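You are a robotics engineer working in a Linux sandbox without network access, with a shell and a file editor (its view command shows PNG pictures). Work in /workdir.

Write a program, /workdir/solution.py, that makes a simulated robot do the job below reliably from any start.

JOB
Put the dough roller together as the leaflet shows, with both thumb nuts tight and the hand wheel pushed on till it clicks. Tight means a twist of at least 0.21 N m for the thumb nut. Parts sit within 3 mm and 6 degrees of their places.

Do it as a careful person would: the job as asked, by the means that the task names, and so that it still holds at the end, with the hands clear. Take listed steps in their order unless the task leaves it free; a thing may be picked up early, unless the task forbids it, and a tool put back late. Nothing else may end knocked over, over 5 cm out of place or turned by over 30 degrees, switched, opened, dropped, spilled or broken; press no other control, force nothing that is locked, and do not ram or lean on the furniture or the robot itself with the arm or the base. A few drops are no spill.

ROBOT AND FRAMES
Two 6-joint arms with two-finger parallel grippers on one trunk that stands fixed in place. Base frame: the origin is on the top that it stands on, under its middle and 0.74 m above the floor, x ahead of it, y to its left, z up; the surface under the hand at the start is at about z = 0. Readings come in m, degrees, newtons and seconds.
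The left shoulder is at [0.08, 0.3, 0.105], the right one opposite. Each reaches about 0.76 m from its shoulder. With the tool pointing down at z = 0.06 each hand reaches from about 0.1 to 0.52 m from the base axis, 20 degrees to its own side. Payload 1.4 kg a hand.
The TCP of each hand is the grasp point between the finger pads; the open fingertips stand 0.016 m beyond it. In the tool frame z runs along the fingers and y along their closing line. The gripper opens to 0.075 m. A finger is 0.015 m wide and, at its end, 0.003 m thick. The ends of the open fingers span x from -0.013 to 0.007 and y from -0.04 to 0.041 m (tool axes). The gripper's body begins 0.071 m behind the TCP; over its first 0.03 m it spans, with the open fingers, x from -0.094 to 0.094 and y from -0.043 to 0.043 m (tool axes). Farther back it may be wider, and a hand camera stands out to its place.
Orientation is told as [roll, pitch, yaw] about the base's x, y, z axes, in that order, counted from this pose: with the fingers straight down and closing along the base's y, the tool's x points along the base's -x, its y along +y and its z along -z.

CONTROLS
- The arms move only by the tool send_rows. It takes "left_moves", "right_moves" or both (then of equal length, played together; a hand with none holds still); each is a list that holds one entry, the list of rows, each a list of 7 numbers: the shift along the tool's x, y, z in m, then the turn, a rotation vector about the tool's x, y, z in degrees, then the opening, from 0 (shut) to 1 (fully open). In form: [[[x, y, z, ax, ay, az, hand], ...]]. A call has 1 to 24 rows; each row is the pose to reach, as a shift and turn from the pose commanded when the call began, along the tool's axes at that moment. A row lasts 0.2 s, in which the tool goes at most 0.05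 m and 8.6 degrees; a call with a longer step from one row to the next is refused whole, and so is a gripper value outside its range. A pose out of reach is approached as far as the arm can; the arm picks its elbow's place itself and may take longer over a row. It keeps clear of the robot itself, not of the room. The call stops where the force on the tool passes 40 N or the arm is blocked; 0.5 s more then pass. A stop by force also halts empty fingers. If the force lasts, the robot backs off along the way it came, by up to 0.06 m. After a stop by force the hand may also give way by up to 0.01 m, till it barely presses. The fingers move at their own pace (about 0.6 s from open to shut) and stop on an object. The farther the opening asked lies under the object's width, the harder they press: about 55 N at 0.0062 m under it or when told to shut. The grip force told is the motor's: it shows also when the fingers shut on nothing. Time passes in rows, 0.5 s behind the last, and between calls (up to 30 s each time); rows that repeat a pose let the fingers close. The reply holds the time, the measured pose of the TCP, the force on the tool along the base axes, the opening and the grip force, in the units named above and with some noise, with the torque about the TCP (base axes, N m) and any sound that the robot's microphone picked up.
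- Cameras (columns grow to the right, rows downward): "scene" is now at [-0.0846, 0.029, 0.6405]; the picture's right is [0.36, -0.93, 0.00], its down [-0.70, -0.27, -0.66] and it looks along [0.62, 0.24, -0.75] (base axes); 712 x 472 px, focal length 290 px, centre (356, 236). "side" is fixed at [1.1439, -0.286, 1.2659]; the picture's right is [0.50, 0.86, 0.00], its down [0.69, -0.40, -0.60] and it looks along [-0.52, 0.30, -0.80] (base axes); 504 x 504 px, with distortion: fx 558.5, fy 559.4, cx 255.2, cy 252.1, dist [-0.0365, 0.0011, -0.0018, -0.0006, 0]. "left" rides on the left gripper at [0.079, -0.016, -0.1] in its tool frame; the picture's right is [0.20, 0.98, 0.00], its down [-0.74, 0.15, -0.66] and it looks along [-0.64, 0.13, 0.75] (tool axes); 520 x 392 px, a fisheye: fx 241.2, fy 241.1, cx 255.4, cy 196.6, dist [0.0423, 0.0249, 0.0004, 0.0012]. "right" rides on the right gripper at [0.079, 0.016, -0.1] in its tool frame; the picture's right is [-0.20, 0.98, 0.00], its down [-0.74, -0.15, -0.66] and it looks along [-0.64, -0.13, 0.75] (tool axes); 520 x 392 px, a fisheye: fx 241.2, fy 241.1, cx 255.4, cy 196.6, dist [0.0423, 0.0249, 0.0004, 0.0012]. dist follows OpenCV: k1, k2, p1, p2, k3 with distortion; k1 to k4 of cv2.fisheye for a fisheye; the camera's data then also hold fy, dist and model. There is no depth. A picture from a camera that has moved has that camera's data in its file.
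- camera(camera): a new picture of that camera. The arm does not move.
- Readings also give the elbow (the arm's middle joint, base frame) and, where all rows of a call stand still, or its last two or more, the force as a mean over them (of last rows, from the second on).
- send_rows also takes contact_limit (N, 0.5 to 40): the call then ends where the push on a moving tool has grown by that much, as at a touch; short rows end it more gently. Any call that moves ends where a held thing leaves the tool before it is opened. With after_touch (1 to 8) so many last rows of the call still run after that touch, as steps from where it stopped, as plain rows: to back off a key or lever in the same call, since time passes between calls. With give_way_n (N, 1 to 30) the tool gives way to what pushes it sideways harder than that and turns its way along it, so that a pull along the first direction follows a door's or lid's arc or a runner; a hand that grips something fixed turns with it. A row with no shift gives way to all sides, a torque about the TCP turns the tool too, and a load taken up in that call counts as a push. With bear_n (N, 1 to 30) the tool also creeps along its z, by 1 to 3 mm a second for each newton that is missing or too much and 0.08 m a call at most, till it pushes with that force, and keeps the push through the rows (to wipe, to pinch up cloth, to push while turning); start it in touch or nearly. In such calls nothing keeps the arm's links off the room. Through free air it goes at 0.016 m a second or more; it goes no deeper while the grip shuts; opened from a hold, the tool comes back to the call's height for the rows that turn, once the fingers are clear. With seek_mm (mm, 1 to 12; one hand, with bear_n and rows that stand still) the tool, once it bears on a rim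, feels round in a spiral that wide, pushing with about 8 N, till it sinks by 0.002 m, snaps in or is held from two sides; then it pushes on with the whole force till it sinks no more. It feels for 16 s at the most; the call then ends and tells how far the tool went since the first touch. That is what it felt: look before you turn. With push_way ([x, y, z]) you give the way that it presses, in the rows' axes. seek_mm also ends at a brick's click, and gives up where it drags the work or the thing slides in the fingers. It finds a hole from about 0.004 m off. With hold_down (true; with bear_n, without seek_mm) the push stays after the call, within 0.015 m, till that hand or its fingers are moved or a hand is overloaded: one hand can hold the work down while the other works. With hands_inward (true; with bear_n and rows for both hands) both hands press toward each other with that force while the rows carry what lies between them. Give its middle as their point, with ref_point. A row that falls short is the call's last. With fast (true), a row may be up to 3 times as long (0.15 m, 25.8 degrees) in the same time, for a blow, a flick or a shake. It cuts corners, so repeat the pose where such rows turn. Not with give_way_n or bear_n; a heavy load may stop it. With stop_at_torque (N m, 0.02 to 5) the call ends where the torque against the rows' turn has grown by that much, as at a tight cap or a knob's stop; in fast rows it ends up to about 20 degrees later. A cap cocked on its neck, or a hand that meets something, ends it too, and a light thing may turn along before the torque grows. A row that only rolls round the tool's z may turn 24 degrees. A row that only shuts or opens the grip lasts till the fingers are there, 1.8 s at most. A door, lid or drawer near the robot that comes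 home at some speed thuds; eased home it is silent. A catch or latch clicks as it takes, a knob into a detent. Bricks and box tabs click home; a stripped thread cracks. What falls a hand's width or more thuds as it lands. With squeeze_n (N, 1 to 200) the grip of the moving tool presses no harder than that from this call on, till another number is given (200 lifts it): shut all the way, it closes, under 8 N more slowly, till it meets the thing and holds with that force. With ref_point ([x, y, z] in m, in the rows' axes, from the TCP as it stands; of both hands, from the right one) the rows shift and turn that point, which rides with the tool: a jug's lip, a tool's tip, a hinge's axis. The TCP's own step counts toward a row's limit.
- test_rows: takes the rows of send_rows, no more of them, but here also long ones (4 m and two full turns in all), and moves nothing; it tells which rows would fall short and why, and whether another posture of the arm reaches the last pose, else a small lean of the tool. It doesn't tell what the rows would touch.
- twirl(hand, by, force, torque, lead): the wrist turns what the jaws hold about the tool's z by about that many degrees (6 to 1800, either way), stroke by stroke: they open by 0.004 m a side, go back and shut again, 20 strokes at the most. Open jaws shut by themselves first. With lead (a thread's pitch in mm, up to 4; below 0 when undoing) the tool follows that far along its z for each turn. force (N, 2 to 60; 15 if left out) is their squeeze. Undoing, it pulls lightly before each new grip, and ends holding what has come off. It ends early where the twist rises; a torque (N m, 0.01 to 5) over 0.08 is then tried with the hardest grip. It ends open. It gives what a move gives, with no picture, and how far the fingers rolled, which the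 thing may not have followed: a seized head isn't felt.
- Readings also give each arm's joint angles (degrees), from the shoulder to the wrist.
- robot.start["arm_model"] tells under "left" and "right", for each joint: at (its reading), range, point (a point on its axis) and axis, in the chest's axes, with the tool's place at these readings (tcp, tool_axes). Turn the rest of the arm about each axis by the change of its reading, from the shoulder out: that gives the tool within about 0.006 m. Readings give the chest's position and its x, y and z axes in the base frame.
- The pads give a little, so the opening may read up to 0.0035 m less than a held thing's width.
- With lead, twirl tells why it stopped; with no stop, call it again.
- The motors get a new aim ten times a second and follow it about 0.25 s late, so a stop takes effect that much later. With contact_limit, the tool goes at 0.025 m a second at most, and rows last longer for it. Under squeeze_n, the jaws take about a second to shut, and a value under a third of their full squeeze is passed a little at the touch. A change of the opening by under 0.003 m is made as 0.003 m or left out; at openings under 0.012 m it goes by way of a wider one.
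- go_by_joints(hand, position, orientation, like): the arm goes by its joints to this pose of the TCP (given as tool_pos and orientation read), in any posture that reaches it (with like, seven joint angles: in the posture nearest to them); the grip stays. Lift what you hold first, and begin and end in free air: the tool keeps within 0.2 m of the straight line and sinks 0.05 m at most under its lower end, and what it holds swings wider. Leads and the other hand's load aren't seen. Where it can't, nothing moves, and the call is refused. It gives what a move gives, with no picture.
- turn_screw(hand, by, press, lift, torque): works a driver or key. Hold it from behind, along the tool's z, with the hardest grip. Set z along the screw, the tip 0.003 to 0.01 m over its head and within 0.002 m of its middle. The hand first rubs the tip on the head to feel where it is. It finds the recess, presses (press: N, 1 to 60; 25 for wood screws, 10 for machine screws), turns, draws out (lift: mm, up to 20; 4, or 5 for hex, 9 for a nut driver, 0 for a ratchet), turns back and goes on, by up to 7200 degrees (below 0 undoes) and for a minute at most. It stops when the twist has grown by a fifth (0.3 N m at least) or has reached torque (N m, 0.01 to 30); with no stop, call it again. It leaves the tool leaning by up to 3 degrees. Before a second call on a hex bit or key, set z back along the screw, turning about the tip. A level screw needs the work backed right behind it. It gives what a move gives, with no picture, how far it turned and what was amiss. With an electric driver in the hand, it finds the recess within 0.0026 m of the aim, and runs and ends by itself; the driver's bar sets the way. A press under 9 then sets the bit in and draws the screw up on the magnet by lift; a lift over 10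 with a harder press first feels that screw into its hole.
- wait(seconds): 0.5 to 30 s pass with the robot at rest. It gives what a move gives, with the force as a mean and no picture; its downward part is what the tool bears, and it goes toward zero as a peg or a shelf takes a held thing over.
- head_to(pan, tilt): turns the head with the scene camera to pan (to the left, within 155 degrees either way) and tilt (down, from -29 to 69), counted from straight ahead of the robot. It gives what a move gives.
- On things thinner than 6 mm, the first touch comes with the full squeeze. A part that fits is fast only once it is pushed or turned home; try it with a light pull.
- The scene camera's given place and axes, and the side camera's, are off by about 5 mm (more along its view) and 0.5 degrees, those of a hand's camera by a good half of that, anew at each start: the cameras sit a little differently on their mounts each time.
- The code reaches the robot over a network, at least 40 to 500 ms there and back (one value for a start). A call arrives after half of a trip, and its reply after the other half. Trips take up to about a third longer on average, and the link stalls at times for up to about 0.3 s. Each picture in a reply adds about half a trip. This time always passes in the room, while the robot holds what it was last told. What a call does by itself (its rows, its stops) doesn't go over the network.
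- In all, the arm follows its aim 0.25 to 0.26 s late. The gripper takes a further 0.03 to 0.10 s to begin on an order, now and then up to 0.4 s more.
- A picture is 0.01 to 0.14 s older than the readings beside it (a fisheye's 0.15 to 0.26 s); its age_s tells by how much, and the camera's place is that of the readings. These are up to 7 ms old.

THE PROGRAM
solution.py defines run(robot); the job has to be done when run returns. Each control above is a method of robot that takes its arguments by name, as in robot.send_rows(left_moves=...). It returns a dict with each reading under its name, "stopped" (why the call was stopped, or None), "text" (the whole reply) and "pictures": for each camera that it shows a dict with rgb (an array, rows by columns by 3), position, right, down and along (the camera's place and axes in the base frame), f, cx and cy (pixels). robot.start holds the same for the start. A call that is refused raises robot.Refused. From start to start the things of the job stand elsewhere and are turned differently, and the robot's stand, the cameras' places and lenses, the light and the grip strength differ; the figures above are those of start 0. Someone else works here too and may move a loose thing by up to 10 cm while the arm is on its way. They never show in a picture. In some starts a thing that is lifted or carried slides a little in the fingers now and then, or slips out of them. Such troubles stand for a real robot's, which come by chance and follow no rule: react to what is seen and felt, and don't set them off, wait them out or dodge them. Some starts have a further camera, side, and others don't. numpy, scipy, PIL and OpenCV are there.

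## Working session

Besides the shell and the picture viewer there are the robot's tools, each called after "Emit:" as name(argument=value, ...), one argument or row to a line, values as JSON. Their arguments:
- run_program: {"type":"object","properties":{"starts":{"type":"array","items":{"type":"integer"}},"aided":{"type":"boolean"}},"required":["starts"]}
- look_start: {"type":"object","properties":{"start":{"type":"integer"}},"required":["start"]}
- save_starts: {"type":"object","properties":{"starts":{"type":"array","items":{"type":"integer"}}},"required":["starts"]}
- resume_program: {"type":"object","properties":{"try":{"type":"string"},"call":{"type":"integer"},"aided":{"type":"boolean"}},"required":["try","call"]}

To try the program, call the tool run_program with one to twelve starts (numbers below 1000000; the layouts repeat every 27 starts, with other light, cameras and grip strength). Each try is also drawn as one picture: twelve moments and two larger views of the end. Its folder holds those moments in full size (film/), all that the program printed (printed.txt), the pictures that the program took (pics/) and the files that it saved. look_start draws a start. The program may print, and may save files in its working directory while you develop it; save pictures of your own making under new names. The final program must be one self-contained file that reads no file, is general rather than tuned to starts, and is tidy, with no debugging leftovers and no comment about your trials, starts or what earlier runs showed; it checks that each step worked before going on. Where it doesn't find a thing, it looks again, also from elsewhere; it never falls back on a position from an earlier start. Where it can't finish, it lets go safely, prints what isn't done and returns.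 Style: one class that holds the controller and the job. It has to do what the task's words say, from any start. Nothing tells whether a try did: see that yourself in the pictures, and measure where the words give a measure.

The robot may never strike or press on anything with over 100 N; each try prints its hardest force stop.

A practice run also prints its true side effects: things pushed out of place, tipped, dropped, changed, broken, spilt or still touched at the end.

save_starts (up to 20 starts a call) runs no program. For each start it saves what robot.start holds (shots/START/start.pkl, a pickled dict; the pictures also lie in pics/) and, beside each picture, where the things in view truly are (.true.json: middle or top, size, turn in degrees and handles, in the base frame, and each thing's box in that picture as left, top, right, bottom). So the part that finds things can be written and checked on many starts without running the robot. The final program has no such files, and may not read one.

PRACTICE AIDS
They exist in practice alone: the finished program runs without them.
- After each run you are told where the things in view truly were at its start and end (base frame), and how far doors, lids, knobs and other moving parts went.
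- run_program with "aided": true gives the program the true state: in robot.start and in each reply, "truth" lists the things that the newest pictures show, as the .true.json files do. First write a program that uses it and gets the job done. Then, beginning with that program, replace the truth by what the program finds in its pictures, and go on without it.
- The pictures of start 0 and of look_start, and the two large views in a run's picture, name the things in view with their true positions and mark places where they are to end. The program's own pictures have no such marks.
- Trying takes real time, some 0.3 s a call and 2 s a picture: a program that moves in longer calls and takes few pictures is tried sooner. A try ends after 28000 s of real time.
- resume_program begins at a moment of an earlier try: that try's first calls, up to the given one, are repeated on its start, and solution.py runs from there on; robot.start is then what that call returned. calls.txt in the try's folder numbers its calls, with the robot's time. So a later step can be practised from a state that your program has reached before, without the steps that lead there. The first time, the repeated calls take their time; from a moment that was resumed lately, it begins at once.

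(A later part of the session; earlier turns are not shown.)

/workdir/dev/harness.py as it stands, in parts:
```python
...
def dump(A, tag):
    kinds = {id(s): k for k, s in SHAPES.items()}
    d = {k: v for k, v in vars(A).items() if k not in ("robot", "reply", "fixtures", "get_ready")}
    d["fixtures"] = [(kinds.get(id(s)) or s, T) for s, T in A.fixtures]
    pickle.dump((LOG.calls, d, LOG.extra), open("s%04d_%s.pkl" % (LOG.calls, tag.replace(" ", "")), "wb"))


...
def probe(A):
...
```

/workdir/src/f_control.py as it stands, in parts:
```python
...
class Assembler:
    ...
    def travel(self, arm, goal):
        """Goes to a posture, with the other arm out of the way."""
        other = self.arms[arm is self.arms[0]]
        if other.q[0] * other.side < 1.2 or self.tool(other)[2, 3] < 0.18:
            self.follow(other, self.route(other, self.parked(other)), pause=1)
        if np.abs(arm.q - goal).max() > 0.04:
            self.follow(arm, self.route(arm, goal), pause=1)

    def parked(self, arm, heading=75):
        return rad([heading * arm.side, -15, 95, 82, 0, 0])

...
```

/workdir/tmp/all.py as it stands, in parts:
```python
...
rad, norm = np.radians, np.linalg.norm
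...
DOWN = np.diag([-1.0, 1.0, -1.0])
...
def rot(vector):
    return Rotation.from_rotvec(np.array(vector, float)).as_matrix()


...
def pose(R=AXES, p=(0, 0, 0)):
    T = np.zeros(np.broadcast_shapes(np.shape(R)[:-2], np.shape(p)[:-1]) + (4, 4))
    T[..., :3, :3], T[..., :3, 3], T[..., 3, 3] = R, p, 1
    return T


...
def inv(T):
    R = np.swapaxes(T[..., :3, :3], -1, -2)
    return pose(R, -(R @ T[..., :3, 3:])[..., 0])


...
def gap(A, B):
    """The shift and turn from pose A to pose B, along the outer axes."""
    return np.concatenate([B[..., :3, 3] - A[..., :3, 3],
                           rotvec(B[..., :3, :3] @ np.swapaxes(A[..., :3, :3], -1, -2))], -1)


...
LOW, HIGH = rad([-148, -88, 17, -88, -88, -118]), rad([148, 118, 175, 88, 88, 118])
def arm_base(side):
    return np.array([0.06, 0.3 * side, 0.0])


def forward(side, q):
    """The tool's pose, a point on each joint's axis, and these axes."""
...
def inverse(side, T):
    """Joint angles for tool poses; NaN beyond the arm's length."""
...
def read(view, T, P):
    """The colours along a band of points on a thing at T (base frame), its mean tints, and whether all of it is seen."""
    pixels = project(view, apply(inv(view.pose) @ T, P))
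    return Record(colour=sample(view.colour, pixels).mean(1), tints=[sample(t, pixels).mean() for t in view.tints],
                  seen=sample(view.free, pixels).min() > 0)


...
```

```bash
cd /workdir && cat dev/harness.py dev/build.py dev/log.sh dev/fake.py tmp/u15.py
```

```text
# ================= dev harness
import pickle, base64, time, traceback, functools
np.set_printoptions(suppress=True, linewidth=200, precision=2)
MMDEG = np.array([1e3] * 3 + [180 / np.pi] * 3)
LOG = Record(calls=0, depth=0, view=None, drawn=[], t0=time.time(), parts=0, A=None, extra=None, texts=[])
COLS = [(0, 255, 0), (0, 255, 255), (255, 0, 255), (255, 255, 0)]


def say(*a):
    print("%4d" % LOG.calls + "  " * LOG.depth, *a, flush=True)


class Counted:
    def __init__(self, robot):
        self.r, self.start, self.Refused = robot, robot.start, robot.Refused

    def __getattr__(self, name):
        def call(**k):
            out = getattr(self.r, name)(**k)
            LOG.calls += 1
            if out.get("stopped"):
                say("STOPPED", name, out["stopped"])
            if "out of reach" in out.get("text", ""):
                say("REACH", [l for l in out["text"].splitlines() if "out of reach" in l])
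            for l in out.get("text", "").splitlines():
                if l.strip() and "joints allow" not in l and "out of reach" not in l and not l.startswith(("clock", "left_", "right_", "chest", "head pan", "stops so far")) and name != "camera" and not out.get("stopped"):
                    say("TEXT", name, l[:200])
                    LOG.texts.append(l)
            return out
        return call


def overlay(view, shape, T, col):
    if LOG.view is not view.rgb:
        LOG.view, LOG.im = view.rgb, cv2.resize(view.rgb, None, fx=2, fy=2, interpolation=cv2.INTER_CUBIC)
    P = edges_in(view, shape, T)[0]
    if len(P):
        for u in (project(view, apply(T, P)) + .5) * 2 - .5:
            cv2.circle(LOG.im, (int(round(u[0])), int(round(u[1]))), 0, COLS[col], -1)
    cv2.imwrite("o%04d.jpg" % LOG.calls, (LOG.im[::-1, ::-1] if view.fisheye else LOG.im)[..., ::-1], [1, 88])


def traced(name, before=None, after=None):
    f = getattr(Assembler, name)

    def g(self, *a, **k):
        memo = before(self, *a, **k) if before else None
        LOG.depth += 1
        try:
            out = f(self, *a, **k)
        finally:
            LOG.depth -= 1
        if after:
            after(self, out, memo, *a, **k)
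        return out
    setattr(Assembler, name, g)


def dump(A, tag):
    kinds = {id(s): k for k, s in SHAPES.items()}
    d = {k: v for k, v in vars(A).items() if k not in ("robot", "reply", "fixtures", "get_ready")}
    d["fixtures"] = [(kinds.get(id(s)) or s, T) for s, T in A.fixtures]
    pickle.dump((LOG.calls, d, LOG.extra), open("s%04d_%s.pkl" % (LOG.calls, tag.replace(" ", "")), "wb"))


_fit = fit
def fit(*a, **k):
    LOG.fit = _fit(*a, **k)
    return LOG.fit


def force(A, arm):
    return "F %s w %.1f" % (np.round(A.reply[arm.name + "_ft_force"], 0), arm.width * 1e3)


def a_sight(A, out, memo, arm, view, shape, T, doubt):
    kind = next((k for k, s in SHAPES.items() if s is shape), "?")
    say("sight", arm.name, kind, "q %.2f n %d" % (LOG.fit.quality, LOG.fit.support), None if out is None else gap(T, out) * MMDEG,
        "err", np.degrees(arm.error[:6]), arm.error[6:] * 1e3)
    overlay(view, shape, inv(view.pose) @ (T if out is None else out), 2 * (out is None))


def a_held(A, out, memo, arm, view):
    say("held", out, "q %.2f n %d" % (LOG.fit.quality, LOG.fit.support), gap(memo, arm.held.grip) * MMDEG)
    overlay(Record(**vars(view) | {"free": view.whole}), SHAPES[arm.held.kind], inv(arm.mount) @ arm.held.grip, 1)


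DATA = []
def a_play(A, out, memo, arm, *a, **k):
    DATA.append((LOG.calls, arm.side, arm.held and arm.held.kind, arm.held and arm.held.grip, memo, arm.q, arm.aim, A.reply[arm.name + "_ft_force"], A.reply[arm.name + "_torque"]))
traced("play", lambda A, arm, *a, **k: arm.q, a_play)


def a_follow(A, out, memo, arm, path, *a, **k):
    if VERBOSE:
        say("follow", arm.name, len(path), "moved", np.degrees(path[-1] - memo), "miss", np.degrees(arm.q - path[-1]), force(A, arm))


def b_part(A, kind, seat):
    LOG.extra = None
    dump(A, kind)
    if LOG.parts >= PARTS:
        raise KeyboardInterrupt
    LOG.parts += 1
    say("=====", kind, seat[:3, 3] * 1e3, "clock", A.reply["clock"], "real %.0f" % (time.time() - LOG.t0))


def b_pick(A, p):
    say("pick", p.arm.name, p.thing.kind, "at", p.thing.pose[:3, 3] * 1e3, "yaw %.0f" % np.degrees(yaw_of(p.thing.pose)), "merit %.2f" % p.merit,
        "z", p.grasp[:3, 2], "stop", None if p.stop is None else p.stop[:2, 3])


def b_put(A, arm, seat):
    LOG.extra = (arm.name, seat)
    dump(A, "put")
    say("put_in")


def a_down(A, out, memo, arm, seat):
    say("let_down", out, "at", gap(arm.frame @ seat, A.tool(arm) @ arm.held.grip) * MMDEG if arm.held else None, force(A, arm))


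traced("sight", None, a_sight)
traced("sight_held", lambda A, arm, view: arm.held.grip, a_held)
traced("follow", lambda A, arm, *a, **k: arm.q, a_follow)
traced("fit_part", b_part)
traced("pick", b_pick, lambda A, out, m, p: say("picked", out, force(A, p.arm)))
traced("put_in", b_put, lambda A, out, m, *a: say("put", out))
def a_inspect(A, out, memo, arm, thing):
    say("inspect", thing.kind, "q %.2f n %d" % (LOG.fit.quality, LOG.fit.support), None if out is None else out * MMDEG)
    overlay(LOG.last, SHAPES[thing.kind], LOG.fit.pose, 1)
traced("inspect", None, a_inspect)
traced("hand_view", None, lambda A, out, *a: setattr(LOG, "last", out))
traced("put_down", lambda A, *a: say("put_down"))
traced("let_go", lambda A, *a: say("let_go"))
traced("let_down", lambda A, arm, seat: say("let_down from", gap(arm.frame @ seat, A.tool(arm) @ arm.held.grip) * MMDEG), a_down)
traced("trim", lambda A, arm, T, point, *a: gap(A.tool(arm) @ shift(point), T @ shift(point)) * MMDEG,
       lambda A, out, m, arm, T, point, *a: say("trim", out, m, "->", gap(A.tool(arm) @ shift(point), T @ shift(point)) * MMDEG))
traced("route", None, lambda A, out, m, arm, goal: say("route", arm.name, len(out), "to", np.degrees(goal).round(0)))
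traced("survey", None, lambda A, *a, **k: say("known", " ".join("%s(%d,%d)" % (t.kind[:5], *t.pose[:2, 3] * 1e3) for t in A.things)))


def dev_work(self):
    self.get_ready()
    if self.only and 'probe' in self.only:
        probe(self)
    for kind, seats in STEPS:
        if self.only is None or kind.split()[0] in self.only:
            for seat in seats[sum(t.kind == kind for t in self.fitted):]:
                self.fit_part(kind, seat)


def run(robot):
    A = LOG.A = Assembler(Counted(robot))
    A.only = None
    if ONLY and "left_tool_pos" in robot.start:
        here = np.r_[robot.start["left_tool_pos"], robot.start["right_tool_pos"]]
        key = min(ONLY, key=lambda k: norm(here - k))
        A.only = ONLY[key]
        say("only", A.only)
    Assembler.work = dev_work
    try:
        if RESUME:
            LOG.calls, d, extra = pickle.loads(base64.b64decode(RESUME))
            d["fixtures"] = [(SHAPES[s] if isinstance(s, str) else s, T) for s, T in d["fixtures"]]
            vars(A).update(d)
            A.get_ready = lambda: None
            if "left_tool_pos" in robot.start:
                A.take(robot.start)
            else:
                A.take(A.robot.wait(seconds=0.5))
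            script(A, extra)
        else:
            A.work()
    except KeyboardInterrupt:
        say("dev stop")
    except Exception:
        traceback.print_exc(file=__import__("sys").stdout)
    LOG.extra = None
    dump(A, "end")
    pickle.dump(DATA, open("data.pkl", "wb"))
    say("lead", [np.degrees(a.lead) for a in A.arms], "clock", A.reply["clock"], "real %.0f" % (time.time() - LOG.t0))


def script(A, extra):
    if extra:
        A.put_in(next(a for a in A.arms if a.name == extra[0]), extra[1])
    A.work()


def METHOD(A):
    return 2 if A.only and "m2" in A.only else 1


def probe(A):
    arm = A.arms[0]
    A.travel(arm, A.parked(arm, -75))
    for lean, roll in product((-40, -20, 0, 20), (0, 90, -90)):
        out = np.array([np.cos(rad(-75)), np.sin(rad(-75)), 0])
        R = rot(rad(-75) * Z) @ rot(-rad(lean) * Y) @ DOWN @ rot(rad(roll) * Z)
        rs = np.r_[0.3, np.arange(0.2, 0.05, -0.01)]
        T = pose(R, arm_base(1) + rs[:, None] * out + 0.015 * Z)
        steps = gap(np.eye(4), inv(forward(1, arm.aim)[0]) @ T)
        moves = np.column_stack([steps[:, :3], np.degrees(steps[:, 3:]), [0.6] * len(steps)])
        r = A.robot.r.test_rows(left_moves=[moves.tolist()])
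        say("probe", lean, roll, r["text"][:700] if isinstance(r, dict) else r)
        say("  ease", np.isfinite(A.ease(arm, T)).astype(int))
"""python3 dev/build.py [parts=N] [resume=state.pkl] [script=file] [v=1] | final"""
import sys,glob,base64
o=dict(a.split('=') for a in sys.argv[1:] if '=' in a)
s=''.join(open(f).read() for f in sorted(glob.glob('/workdir/src/*.py')))
if 'final' not in sys.argv:
    s+=open('/workdir/dev/harness.py').read()
    s+='\nPARTS, VERBOSE, RESUME = %s, %s, %r\n'%(o.get('parts',99),o.get('v',0),base64.b64encode(open(glob.glob(o['resume'])[0],'rb').read()).decode() if 'resume' in o else None)
    import pickle
    only={}
    for item in o.get('only','').split(';'):
        if item:
            st,kinds=item.split(':');d=pickle.load(open(f'/workdir/shots/{st}/start.pkl','rb'))
            only[tuple(round(v,3) for v in d['left_tool_pos']+d['right_tool_pos'])]=kinds.split(',')
    s+='ONLY = %r\n'%only
    if 'script' in o: s+=open(o['script']).read()
compile(s,'s','exec');open('/workdir/solution.py','w').write(s)
#!/bin/bash
# log.sh run [from] [to] [width]
grep -v "joints allow\|stops so far\|clock: " /workdir/runs/$1/printed.txt | sed 's/ err \[.*//; s/  */ /g' | awk -v a=${2:-0} -v b=${3:-99999} '($1+0>=a && $1+0<=b) || $1+0==0' | cut -c1-${4:-190}
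exec(open('/workdir/dev/lib.py').read())
def reading(qs):
    d={'stopped':None}
    for (n,side),q in zip((('left',1),('right',-1)),qs):
        T=forward(side,q)[0];d[n+'_tool_pos']=T[:3,3];d[n+'_orientation']=Rotation.from_matrix(T[:3,:3]@DOWN).as_euler('xyz',degrees=True);d[n+'_width']=.075
    return d
PARK=[rad([135,10,75,70,0,0]),rad([-60,-10,85,70,0,0])]
def world(st):
    A=Assembler(Record(start=reading(PARK)));ps=[picture(f) for f in scenes(st)[-3:]]
    f=A.find_frame(ps[0]);vs=[A.scene_view(p) for p in ps];l=A.find_leaflet(vs[0])
    for v in (vs[1],vs[0],vs[2]): A.survey(v)
    return A,vs,f,l
def campose(p): return pose(rot(rotvec(np.array([p['right'],p['down'],p['along']]).T)),p['position'])
def replay010():
    d=pickle.load(open('/workdir/shots/0/start.pkl','rb'));A=Assembler(Record(start=d));A.find_frame(d['pictures']['scene'])
    for arm in A.arms:
        arm.told=inv(forward(arm.side,arm.q)[0])@campose(d['pictures'][arm.name]);arm.mount=find_mount(view_of(d['pictures'][arm.name]),arm.side,.075)[0]
    return A
def shot(A,path,width):
    p=picture(path);arm=A.arms['right' in path];arm.q=inverse(arm.side,campose(p)@inv(arm.told));arm.width=width
    A.robot=Record(camera=lambda camera:{'pictures':{camera:p}});return arm,A.look(arm)
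def state(f):
    A=Assembler(Record(start=reading(PARK)));n,d,extra=pickle.load(open(glob.glob(f)[0],'rb'))
    d["fixtures"] = [(SHAPES[s] if isinstance(s, str) else s, T) for s, T in d["fixtures"]];vars(A).update(d);return A,extra
exec(open('dev/fake.py').read())
def load(st):
    A=Assembler(Record(start=reading(PARK)));fr,fx,th=pickle.load(open(f'tmp/w{st}.pkl','rb'))
    A.frame=fr;A.fixtures+=list(zip([SHAPES['frame'],shape_of([rod(2,0,0,45,0,650)],.05),SHAPES['leaflet']],fx));A.things=th
    A.fixtures+=[(SHAPES['tin'],T) for T in pickle.load(open('tmp/tins.pkl','rb'))[st]]
    for a in A.arms:a.frame=fr
    return A
def desc(p):
    z=p.grasp[:3,2];sk=np.degrees(norm(gap(p.grasp,p.tool)[3:]));y=apply(p.grasp,TIP)[1]*1e3
    return ('k%d'%sk if sk>1 else '')+('y%d'%round(y) if abs(y)>1 else '')
if __name__=='__main__':
  for st in map(int,sys.argv[1:]):
    A=load(st);t0=time.time();out=[]
    for kind,seats in STEPS:
        for seat in seats:
            txt=kind[:3]+':'
            for k in range(4):
                things=[t for t in A.things if t.kind==kind]
                gives=[A.giving(a,things[0] if things else Record(kind=kind),seat) for a in A.arms]
                if not things: txt+='?%.1f'%max(g.max() for _,g in gives);A.fitted.append(Record(kind=kind,pose=A.frame@seat));break
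                p=max((A.plan(t,gives) for t in things),key=lambda p:p.merit)
                txt+=p.arm.name[0].upper()+'%.1f'%-p.merit
                if not np.isfinite(p.merit): txt+='!!!(give%.1f take%.1f)'%(max(g.max() for _,g in gives),max(A.taking(a,p.thing,p.thing.pose)[0].max() for a in A.arms))
                else: txt+=desc(p)
                if p.stop is not None: p.thing.pose=p.stop;txt+='>';continue
                A.forget(p.thing);p.thing.pose=A.frame@seat;A.fitted.append(p.thing);break
            out.append(txt)
    print(st,'%.0fs'%(time.time()-t0),' '.join(out),flush=True)
```

```bash
cd /workdir; ls runs | tail -20; cat dev/lib.py
```

```text
012_start0
013_start0
014_start0
015_start0
016_start0
017_start0
018_start0
019_start0
020_start0
021_start0
022_start1
022_start3
022_start4
022_start5
023_start1
023_start18
023_start21
023_start3
023_start4
023_start7
import glob,json,pickle,sys,time
import os
_s=''.join(open(_f).read() for _f in sorted(glob.glob('/workdir/src/*.py')));open('/workdir/tmp/all.py','w').write(_s);exec(compile(_s,'/workdir/tmp/all.py','exec'))
np.set_printoptions(suppress=True,linewidth=170,precision=4)
def picture(path):
    d=json.load(open(path+'.json')); d['rgb']=cv2.imread(path+'.png')[...,::-1].copy(); return d
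def sheet(ims,cols,out,gamma=1):
    h=max(i.shape[0] for i in ims);w=max(i.shape[1] for i in ims);rows=-(-len(ims)//cols)
    W=np.zeros((rows*h,cols*w,3),np.uint8)
    for k,im in enumerate(ims): W[k//cols*h:k//cols*h+im.shape[0],k%cols*w:k%cols*w+im.shape[1]]=im
    cv2.imwrite(out,(255*(W[...,::-1]/255.)**gamma).astype(np.uint8))
COLS=[(0,255,0),(0,255,255),(255,0,255),(255,255,0)]
def draw(view,items,sc=2,crop=None,occ=True):
    "items: (shape, pose in camera frame)"
    im=cv2.resize(view.rgb,None,fx=sc,fy=sc,interpolation=cv2.INTER_CUBIC);im=(255*(im/255.)**.8).astype(np.uint8);us=[]
    for k,(sh,T) in enumerate(items):
        P=edges_in(view,sh,T,[it for j,it in enumerate(items) if j!=k] if occ else ())[0]
        if not len(P): us.append(np.zeros((0,2)));continue
        uv=project(view,apply(T,P));us.append(uv)
        for u in (uv+.5)*sc-.5: cv2.circle(im,(int(round(u[0])),int(round(u[1]))),0 if sc<4 else 1,COLS[k%4],-1)
    if crop is not None and len(us[0]):
        lo=np.maximum((us[0].min(0)-crop)*sc,0).astype(int);hi=((us[0].max(0)+crop)*sc).astype(int);im=im[lo[1]:hi[1],lo[0]:hi[0]]
    return im[::-1,::-1].copy() if view.fisheye else im
def tintim(v):
    C=np.array([[0,0,0],[255,255,255],[255,0,0],[0,80,255],[0,200,0],[255,200,0]]);im=np.clip(np.tensordot(v.tints,C,(0,0)),0,255).astype(np.uint8);im[v.free==0]//=4;im[v.free==0]+=40
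    return im[::-1,::-1].copy() if v.fisheye else im
def scenes(st): return [f[:-4] for f in sorted(glob.glob(glob.glob(f'/workdir/runs/00[789]_start{st}/pics')[0]+'/*scene.png'))]
```

View /workdir/start0/pics/000_scene.png

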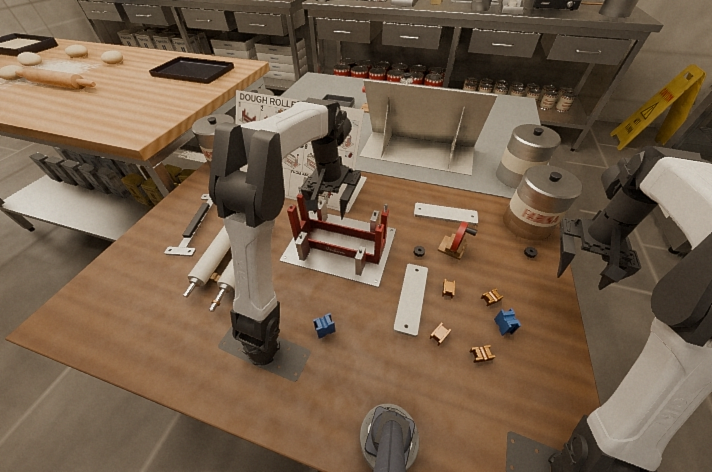

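```bash
cd /workdir && grep -A3 "probe" runs/023_start7/printed.txt | cut -c1-900 | head -40; echo; dev/log.sh 023_start4 | grep -n "turned\|nut seen\|nut at\|stroke\|first turn" | head -70
```

```text
   0 only ['probe']
   0 sight left frame q 0.91 n 991 [ 0.09 -0.    0.31 -0.02 -0.02  0.03] err [-0.21  0.89 -0.51  1.76  0.04  1.43] [10.49  1.34]
   1 sight right frame q 0.76 n 313 [-0.03 -0.15  0.16 -0.02 -0.05  0.01] err [-0.25  1.13  0.79 -1.68  1.27  0.3 ] [-0.63 -0.16]
   2 route left 1 to [ 75. -15.  95.  82.   0.   0.]
--
  12 probe -40 0 left hand would fall short: row 1, 2, 13, 14, 15, 16, 17 (row 1: joint 4 at its end (1 is at the shoulder); short by 0.061 m and 16.0 degrees; no clear posture reaches the last pose from here)
  12   ease [0 1 1 1 1 1 1 1 1 1 1 1 1 1 1 1 1]
  12 probe -40 90 left hand would fall short: row 1, 2, 3, 4, 5, 6, 7, 8, 9, 10, 11, 12, 13, 14, 15, 16, 17 (row 1: joint 4 at its end (1 is at the shoulder); short by 0.072 m and 35.0 degrees; no clear posture reaches the last pose from here)
  12   ease [0 1 1 1 1 1 1 1 1 1 1 1 1 1 1 1 1]
  12 probe -40 -90 left hand would fall short: row 1, 2, 3, 4, 5, 6, 7, 8, 9, 10, 11, 12, 13, 14, 15, 16, 17 (row 1: joint 4 at its end (1 is at the shoulder); short by 0.074 m and 35.0 degrees; no clear posture reaches the last pose from here)
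  12   ease [0 1 1 1 1 1 1 1 1 1 1 1 1 1 1 1 1]
  12 probe -20 0 left hand would fall short: row 10, 11, 12, 13, 14, 15, 16, 17 (row 10: the arm would meet the robot's body; short by 0.005 m and 0.0 degrees; no clear posture reaches the last pose from here)
  12   ease [1 1 1 1 1 1 1 1 1 1 1 1 1 1 1 1 1]
  12 probe -20 90 left hand would fall short: row 2, 3, 4, 5, 6, 7, 8, 9, 10, 11, 12, 13, 14, 15, 16, 17 (row 2: the arm would meet the robot's body; short by 0.046 m and 0.0 degrees; no clear posture reaches the last pose from here)
  12   ease [1 1 1 1 1 1 1 1 1 1 1 1 1 1 1 1 1]
  12 probe -20 -90 left hand would fall short: row 8, 9, 10, 11, 12, 13, 14, 15, 16, 17 (row 8: the arm would meet the robot's body; short by 0.012 m and 0.0 degrees; no clear posture reaches the last pose from here)
  12   ease [1 1 1 1 1 1 1 1 1 1 1 1 1 1 1 1 1]
  12 probe 0 0 left hand would fall short: row 6, 7, 8, 9, 10, 11, 12, 13, 14, 15, 16, 17 (row 6: the arm would meet the robot's body; short by 0.005 m and 0.0 degrees; no clear posture reaches the last pose from here)
  12   ease [1 1 1 1 1 1 1 1 1 1 1 1 1 1 1 1 1]
  12 probe 0 90 left hand would fall short: row 6, 7, 8, 9, 10, 11, 12, 13, 14, 15, 16, 17 (row 6: the arm would meet the robot's body; short by 0.007 m and 0.0 degrees; no clear posture reaches the last pose from here)
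  12   ease [1 1 1 1 1 1 1 1 1 1 1 1 1 1 1 1 1]
  12 probe 0 -90 left hand would fall short: row 6, 7, 8, 9, 10, 11, 12, 13, 14, 15, 16, 17 (row 6: the arm would meet the robot's body; short by 0.009 m and 0.0 degrees; no clear posture reaches the last pose from here)
  12   ease [1 1 1 1 1 1 1 1 1 1 1 1 1 1 1 1 1]
  12 probe 20 0 left hand would fall short: row 3, 4, 5, 6, 7, 8, 9, 10, 11, 12, 13, 14, 15, 16, 17 (row 3: the arm would meet the robot's body; short by 0.009 m and 0.0 degrees; no clear posture reaches the last pose from here)
  12   ease [1 1 1 1 1 1 1 1 1 1 1 1 1 1 1 1 1]
  12 probe 20 90 left hand would fall short: row 3, 4, 5, 6, 7, 8, 9, 10, 11, 12, 13, 14, 15, 16, 17 (row 3: the arm would meet the robot's body; short by 0.005 m and 0.0 degrees; no clear posture reaches the last pose from here)
  12   ease [1 1 1 1 1 1 1 1 1 1 1 1 1 1 0 0 0]
  12 probe 20 -90 left hand would fall short: row 4, 5, 6, 7, 8, 9, 10, 11, 12, 13, 14, 15, 16, 17 (row 4: the arm would meet the robot's body; short by 0.012 m and 0.0 degrees; no clear posture reaches the last pose from here)
  12   ease [1 1 1 1 1 1 1 1 1 1 1 1 1 1 1 1 1]
  12 lead [array([[-0.53, -1.08, -0.81, -1.22, -1.11, -0.74],
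       [ 0.43,  1.08,  1.15,  1.08,  1.07,  0.75]]), array([[-0.45, -1.17, -0.99, -1.22, -1.09, -0.78],

39: 37 pick left nut at [570.65 44.97 -3.76] yaw -3 merit -0.07 z [ 0.25 -0.43 -0.87] stop None
86: 74 stroke 150.0 [ 0.16 0.39 -0.91] [[ -5.19 14.09 78.14 78. 25.77 -71.77]
88: 74 first turn 82.5
89: 76 nut at [ -0.64 0.21 12.73 4.53 3.97 -82.27] F [-3. 0. -2.] w 30.7
91: 81 nut seen q 0.70 [-0.03 -0.01 10.55 -0. 0.04 -0. ] expected 12.7 tool off [ 1.32 2.39 3.39 0.47 -0.44 0.03]
92: 84 turned 0 [ 0.61 -2.78 1.96 -0.78 -0.41 0.15] F [-8. -4. 0.] w 30.9 21.6 [0.06, 0.08, 0.1] [ 0.61 1.23 -0.65 0.93 -0.75 1.09]
93: 91 turned 1 [ 0.32 -2.33 0.35 -1.21 -0.34 0.39] F [-6. -4. 0.] w 30.4 21.0 [-0.02, 0.15, 0.12] [ 0.32 1.46 -1.27 1.39 -0.38 1.08]
94: 98 turned 2 [-0.01 -0.94 0.01 -0.68 0.08 0.53] F [-7. -3. 0.] w 30.5 20.4 [0.12, 0.11, 0.14] [ 0.37 1.21 -0.82 0.95 -0.99 1.28]
96: 103 nut seen q 0.69 [-0.14 0.04 9.27 0.01 -0. -0. ] expected 9.0 tool off [-0.46 0.57 -0.36 0.16 -0.07 0.16]
97: 106 turned 3 [-0.43 -0.93 -1.6 -0.41 0.29 -0. ] F [-9. -2. -0.] w 30.9 20.6 [0.09, -0.12, 0.16] [ 0.49 1.07 -1. 0.85 -1.26 0.82]
98: 113 turned 4 [-0.61 -0.65 -0.62 -0.27 -0.13 0.49] F [-8. -3. -0.] w 30.9 21.3 [0.06, 0.11, 0.12] [ 0.5 1.69 -1.5 1.51 -1.38 1.31]
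99: 120 turned 5 [-0.45 -0.54 -1.86 -0.21 0.44 0.34] F [-8. -3. -0.] w 30.7 17.1 [0.15, -0.08, 0.09] [ 0.54 1.15 -1.12 1.15 -1.48 1.15]
101: 125 nut seen q 0.66 [-0.35 0.08 7.78 -0.01 -0.04 0. ] expected 7.7 tool off [ 0.92 0.17 0.05 -0.17 0.22 0.09]
102: 128 turned 6 [-0.28 -0.62 -1.31 -0.26 0.25 0.35] F [-8. -3. 0.] w 30.7 22.2 [0.05, 0.11, 0.15] [ 0.52 1.13 -0.95 1.1 -1.37 1.15]
103: 135 turned 7 [-0.38 -0.04 -1.11 -0.24 0.16 0.39] F [-8. -2. -0.] w 30.9 21.3 [0.09, 0.11, 0.14] [ 0.43 1.32 -1.15 1.27 -1.4 1.1 ]
104: 142 turned 8 [-0.29 -0.13 -1.63 -0.29 0.33 0.31] F [-8. -3. -0.] w 30.9 21.6 [0.15, 0.02, 0.1] [ 0.43 1.22 -1.19 1.21 -1.37 1.01]
106: 147 nut seen q 0.69 [-0.46 0.02 6.16 -0.02 -0.07 0. ] expected 6.2 tool off [-0.96 0.57 0.3 0.17 -0.04 0.05]
107: 150 turned 9 [-0.48 -0.46 -0.99 -0.48 0.34 0.19] F [-8. -3. -0.] w 30.7 16.4 [0.2, -0.07, 0.14] [ 0.39 1.3 -1.13 1.02 -1.21 0.86]
108: 157 turned 10 [-0.21 -0.63 -1.84 -0.33 0.56 -0. ] F [-9. -2. 0.] w 30.7 20.8 [0.1, -0.26, 0.08] [ 0.5 1.06 -1.07 1. -1.35 0.71]
109: 164 turned 11 [-0.01 -1.04 -1.24 -0.4 0.55 0.4 ] F [-8. -3. 0.] w 31.1 21.6 [0.15, 0.01, 0.11] [ 0.54 1.06 -0.94 1.06 -1.32 1.23]
111: 169 nut seen q 0.68 [-0.43 0.05 4.98 -0.06 -0.04 0. ] expected 4.6 tool off [-0.1 0.66 -0.49 -0.12 0.04 0.06]
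112: 172 turned 12 [ 0.03 -0.62 -1.85 -0.25 0.39 0.47] F [-8. -3. 0.] w 30.8 20.6 [0.1, 0.05, 0.1] [ 0.54 1.27 -1.34 1.44 -1.43 1.26]
113: 179 turned 13 [-0.24 -0.25 -0.99 -0.66 0.29 0.4 ] F [-8. -4. 0.] w 30.7 17.4 [0.1, 0.1, 0.09] [ 0.27 1.26 -1.19 1.17 -1.01 0.96]
114: 186 turned 14 [-0.14 -0.36 -0.74 -0.69 0.47 0.61] F [-8. -3. 1.] w 30.7 21.7 [0.11, 0.06, 0.14] [ 0.29 1.19 -0.98 0.99 -1.01 1.19]
116: 191 nut seen q 0.61 [-0.43 0.16 3.43 -0.04 -0.08 0. ] expected 3.4 tool off [ 0.6 0.58 0.61 -0.13 0.07 -0.07]
117: 194 turned 15 [ 0.83 -3.88 -0.49 -1.26 0.47 0.97] F [-8. -4. 0.] w 30.2 21.4 [0.11, 0.0, 0.29] [ 0.61 1.07 -0.79 1.23 -0.49 1.95]
118: 201 turned 16 [ 0.13 -1.93 -0.77 -0.97 0.54 1.15] F [-6. -4. 1.] w 30.4 20.3 [0.12, -0.09, 0.35] [ 0.43 1.12 -0.78 1.14 -0.8 1.95]
120: 206 nut seen q 0.60 [-0.37 0.09 3.12 -0.08 -0.04 0. ] expected 2.4 tool off [ 0.56 0.32 -0.63 0.06 -0.01 0.11]
121: 209 turned 17 [ 0.28 -1.91 -1.78 -0.67 0.62 1.42] F [-7. -3. 0.] w 30.4 20.7 [0.11, -0.04, 0.31] [ 0.58 1.11 -0.95 1.44 -1.17 2.4 ]
123: 214 nut seen q 0.61 [-0.39 0.06 3.18 -0.08 -0.05 0. ] expected 2.6 tool off [-0.11 0.4 -0.68 -0.05 -0.01 0.01]
124: 217 turned 18 [ 0.21 -1.81 -1.57 -0.66 0.4 1. ] F [-8. -3. 1.] w 30.4 20.0 [0.13, -0.13, 0.31] [ 0.55 1.25 -1.12 1.48 -1.1 1.89]
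126: 222 nut seen q 0.58 [-0.48 0.1 3.23 -0.12 -0.04 0. ] expected 2.7 tool off [-0.28 0.54 -0.62 0.23 0.07 0.06]
127: 225 turned 19 [ 0.32 -1.88 -1.88 -0.68 0.57 0.89] F [-8. -4. 0.] w 30.4 20.7 [0.14, -0.04, 0.27] [ 0.56 1.02 -0.89 1.22 -1.12 1.79]
129: 230 nut seen q 0.58 [-0.34 0.08 3.32 -0.12 -0.03 -0. ] expected 2.7 tool off [ 0.15 0.2 -1.16 -0.15 0.02 0.07]
130: 233 turned 20 [-0.16 -1.98 -2.4 -0.77 0.54 0.67] F [-8. -4. 1.] w 30.4 20.8 [0.14, -0.06, 0.25] [ 0.52 1.12 -1.16 1.33 -0.97 1.5 ]
132: 238 nut seen q 0.70 [-0.56 0.07 3.16 -0.03 -0.08 0. ] expected 2.8 tool off [-0.96 0.6 -0.15 -0.09 -0.06 0.2 ]
133: 241 turned 21 [ 0.02 -1.39 -1.5 -0.65 0.27 0.81] F [-7. -3. -1.] w 30.4 20.9 [0.14, -0.2, 0.21] [ 0.48 1.44 -1.37 1.55 -1.07 1.62]
135: 246 nut seen q 0.65 [-0.43 0.09 3.22 -0.06 -0.06 0. ] expected 2.6 tool off [ 0.56 0.68 -1.27 0.1 -0.04 0.15]
136: 249 turned 22 [-0.04 -1.33 -2. -0.69 0.58 0.57] F [-8. -3. -1.] w 30.5 20.3 [0.12, -0.11, 0.18] [ 0.46 1.06 -1.07 1.16 -1.05 1.37]
138: 254 nut seen q 0.67 [-0.55 0.06 3.11 0.01 -0.09 0. ] expected 2.7 tool off [ 0.44 0.49 0.57 -0.03 0.22 0.12]
139: 257 turned 23 [-0.27 -1.11 -1.05 -0.54 0.09 0.78] F [-6. -3. 0.] w 30.7 20.1 [0.06, 0.0, 0.14] [ 0.47 1.47 -1.27 1.5 -1.16 1.59]
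141: 262 nut seen q 0.63 [-0.51 0.09 3.28 -0.11 -0.08 0. ] expected 2.6 tool off [-0.18 0.19 -0.36 -0.07 0.11 0.02]
142: 265 turned 24 [-0. -1.38 -1.78 -0.56 0.43 0.36] F [-6. -1. -1.] w 30.7 21.5 [0.11, -0.1, 0.16] [ 0.52 0.94 -0.71 0.89 -1.12 1.18]
144: 270 nut seen q 0.67 [-0.48 0.05 3.26 -0.05 -0.05 0. ] expected 2.8 tool off [-0.18 1.53 -1.48 0.07 -0.06 0.09]
145: 273 turned 25 [-0.18 -1.57 -1.9 -0.92 0.6 0.68] F [-8. -4. -1.] w 30.7 16.3 [0.15, -0.08, 0.22] [ 0.38 0.95 -0.89 0.99 -0.82 1.4 ]
147: 278 nut seen q 0.56 [-0.47 0.08 3.19 -0.05 -0.06 0. ] expected 2.7 tool off [-0.05 1.66 -0.49 -0.08 -0.08 0.02]
148: 281 turned 26 [-0.09 -0.41 -1.67 -0.58 0.55 0.92] F [-9. -3. 0.] w 30.7 16.6 [0.15, -0.13, 0.23] [ 0.36 1.11 -0.98 1.21 -1.15 1.52]
150: 286 nut seen q 0.59 [-0.34 0.01 3.17 -0.07 -0.03 0. ] expected 2.7 tool off [-0.04 0.41 -0.63 0.22 0. 0.08]
151: 289 turned 27 [-0.24 -0.84 -1.7 -0.86 0.44 0.71] F [-9. -3. -0.] w 30.7 17.2 [0.11, -0.08, 0.24] [ 0.28 1.17 -1.15 1.23 -0.87 1.27]
153: 294 nut seen q 0.58 [-0.49 0.07 3.23 -0.09 -0.07 0. ] expected 2.6 tool off [-0.1 1.2 -1.05 0.04 0.02 0.25]
154: 297 turned 28 [-0.51 -0.7 -1.99 -0.58 0.35 0.68] F [-7. -3. 0.] w 30.7 16.1 [0.12, -0.1, 0.19] [ 0.39 1.36 -1.47 1.49 -1.15 1.35]
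156: 302 nut seen q 0.63 [-0.3 -0.01 3.24 -0.03 -0.04 0. ] expected 2.7 tool off [-0.05 0.3 0.47 -0.1 -0.03 0.38]
157: 305 turned 29 [-0.67 -0.04 -0.92 -0.76 0.49 0.68] F [-8. -3. -0.] w 30.8 16.3 [0.14, -0.12, 0.18] [ 0.19 1.1 -0.8 0.81 -0.96 1.2 ]
159: 310 nut seen q 0.59 [-0.31 0.02 3.17 -0.07 -0.04 0. ] expected 2.7 tool off [ 0.81 0.53 -0.36 -0.22 0.22 0.1 ]
160: 313 turned 30 [-0.51 -0.07 -1.58 -0.44 0.31 1.01] F [-8. -3. -0.] w 30.8 16.7 [0.1, 0.0, 0.22] [ 0.35 1.28 -1.12 1.32 -1.25 1.69]
162: 318 nut seen q 0.62 [-0.47 0.07 3.21 -0.04 -0.05 -0. ] expected 2.7 tool off [-0.2 0.67 -0.47 -0.02 0.03 -0.05]
163: 321 turned 31 [-0.52 -0.33 -1.63 -0.52 0.39 0.78] F [-8. -3. -0.] w 30.8 16.2 [0.1, -0.05, 0.25] [ 0.36 1.17 -1. 1.13 -1.16 1.42]
165: 326 nut seen q 0.58 [-0.19 -0.04 3.16 -0.02 0. -0. ] expected 2.7 tool off [-0.08 1.42 -0.52 0.13 0.08 0.3 ]
166: 329 turned 32 [-0.78 0.08 -1.71 -0.68 0.25 0.95] F [-8. -2. -0.] w 30.9 17.0 [0.11, -0.12, 0.27] [ 0.2 1.34 -1.27 1.3 -1.01 1.48]
168: 334 nut seen q 0.59 [-0.51 0.07 3.25 -0.07 -0.07 0. ] expected 2.6 tool off [-0.57 1.53 -0.44 0.09 -0.09 0.23]
169: 337 turned 33 [-0.62 -0.07 -1.63 -0.45 0.68 0.99] F [-8. -4. -0.] w 30.9 17.4 [0.07, -0.04, 0.21] [ 0.37 0.99 -0.73 0.83 -1.32 1.66]
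171: 342 nut seen q 0.68 [-0.51 0.05 3.23 -0.05 -0.07 0. ] expected 2.7 tool off [ 0.22 0.94 0.03 0. -0.06 0.08]
172: 345 turned 34 [-0.8 -0.07 -1.24 -0.56 0.27 0.7 ] F [-8. -4. 0.] w 30.9 16.9 [0.2, -0.14, 0.28] [ 0.28 1.34 -1.09 1.1 -1.13 1.27]
174: 350 nut seen q 0.64 [-0.48 0.01 3.19 -0.05 -0.07 0. ] expected 2.7 tool off [-0.3 1.38 -0.79 -0.08 -0. 0.05]
175: 353 turned 35 [-0.44 -0.41 -2.09 -0.61 0.66 0.91] F [-5. -3. 0.] w 30.9 17.1 [0.19, -0.12, 0.25] [ 0.34 1.05 -0.91 1.01 -1.12 1.5 ]
177: 358 nut seen q 0.64 [-0.36 0.04 3.27 -0.04 -0.04 -0. ] expected 2.7 tool off [ 0.15 1.54 -0.12 -0.07 -0.14 0.18]
179: 362 turned 36 [ 9.14 -9.24 1.42 -2.6 -1.58 37.16] F [ 1. -0. 0.] w 28.8 16.6 [0.06, 0.11, 0.01] [ 0.02 -0.2 0.04 -0.2 -0.13 -0.32]
181: 367 nut seen q 0.58 [-0.36 -0.03 3.18 -0.07 -0.04 0. ] expected 2.7 tool off [ 0.21 0.88 -1.68 0.02 -0.06 0.35]
182: 370 turned 37 [-0.42 -0.18 -2.58 -0.75 0.69 1.07] F [-8. -3. -0.] w 30.9 16.4 [0.18, -0.13, 0.31] [ 0.24 1.08 -1.16 1.26 -0.99 1.63]
184: 375 nut seen q 0.60 [-0.59 0.11 3.27 -0.09 -0.08 0. ] expected 2.7 tool off [-0.39 0.67 -1.39 -0.09 0.33 -0.11]
```

```bash
cd /workdir && python3 - <<'E'
s=open('dev/harness.py').read()
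i=s.index('def probe(A):')
s=s[:i]+'''def probe(A):
    arm = A.arms[0]
    random, out_rows = np.random.default_rng(1), []
    for h0 in (-75, -40, 20):
        A.travel(arm, A.parked(arm, h0))
        for _ in range(170):
            h, lean, sidelean, roll = h0 + random.uniform(-20, 20), random.uniform(-45, 35), random.uniform(-35, 35), random.uniform(-110, 110)
            z = random.choice([0.015, 0.03, 0.065, 0.12])
            out = np.array([np.cos(rad(h)), np.sin(rad(h)), 0])
            R = rot(rad(h) * Z) @ rot(-rad(lean) * Y) @ rot(rad(sidelean) * X) @ DOWN @ rot(rad(roll) * Z)
            rs = np.linspace(0.37, 0.05, 24)
            T = pose(R, arm_base(1) + rs[:, None] * out + z * Z)
            q = inverse(1, T)
            ok = np.nan_to_num(np.minimum(q - LOW, HIGH - q).min(-1), nan=-1) > 0.03
            if ok.sum() < 4:
                continue
            T = T[ok]
            steps = gap(np.eye(4), inv(forward(1, arm.aim)[0]) @ T)
            moves = np.column_stack([steps[:, :3], np.degrees(steps[:, 3:]), [0.6] * len(steps)])
            try:
                r = A.robot.r.test_rows(left_moves=[moves.tolist()])
            except Exception as e:
                r = {"text": "ERR " + str(e)}
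            out_rows.append(((h, lean, sidelean, roll, z), T, r["text"] if isinstance(r, dict) else r))
    pickle.dump(out_rows, open("probe.pkl", "wb"))
'''
open('dev/harness.py','w').write(s)
E
python3 dev/build.py only='7:probe'
```

```text
(no output)
```

Emit:
run_program(
  starts=[7],
)

```text
start 7: the program ran to its end; ended at 75 s after 474 calls; force stops 0; side effects: none; picture: runs/024_start7/film.png
truly, at the start (base frame, m): 
truly, at the end (base frame, m): 
   0 only ['probe']
   0 sight left frame q 0.91 n 991 [ 0.09 -0.    0.31 -0.02 -0.02  0.03] err [-0.21  0.89 -0.51  1.76  0.04  1.43] [10.49  1.34]
   1 sight right frame q 0.76 n 313 [-0.03 -0.15  0.16 -0.02 -0.05  0.01] err [-0.25  1.13  0.79 -1.68  1.27  0.3 ] [-0.63 -0.16]
   2 route left 1 to [ 75. -15.  95.  82.   0.   0.]
   3 route right 1 to [-130.   20.   62.   80.    0.    0.]
   4 route left 1 to [145.  45.  25.  80.   0.   0.]
   7 known drive(395,332) upper(384,412) wheel(420,-220) plate(400,-95) plate(638,-125) bridg(414,592) block(150,-235) cap(272,-195) cap(293,-282) beari(254,96) beari(228,2) nut(547,-293) nut(136,-107)
   7 route left 1 to [145.  45.  25.  80.   0.   0.]
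  10 known drive(395,332) upper(384,412) wheel(420,-220) plate(400,-95) plate(638,-125) bridg(414,592) block(150,-235) cap(272,-195) cap(293,-282) beari(254,96) beari(228,2) nut(547,-293) nut(136,-107)
  10 route left 2 to [-80.  45.  25.  80.   0.   0.]
  15 known drive(395,332) upper(384,412) wheel(420,-220) plate(400,-95) plate(638,-125) bridg(414,592) block(150,-235) cap(272,-195) cap(293,-282) beari(254,96) beari(228,2) nut(547,-293) nut(136,-107)
  15 route left 1 to [-75. -15.  95.  82.   0.   0.]
  16 route left 1 to [-40. -15.  95.  82.   0.   0.]
  17 route left 1 to [ 20. -15.  95.  82.   0.   0.]
  18 lead [array([[-0.51, -1.46, -0.62, -1.85, -1.12, -0.85],
       [ 0.47,  1.02,  1.58,  0.83,  1.07,  0.7 ]]), array([[-0.49, -1.19, -0.98, -1.22, -1.06, -0.79],
       [ 0.51,  1.06,  1.01,  1.19,  1.12,  0.81]])] clock 67.1 real 185
```

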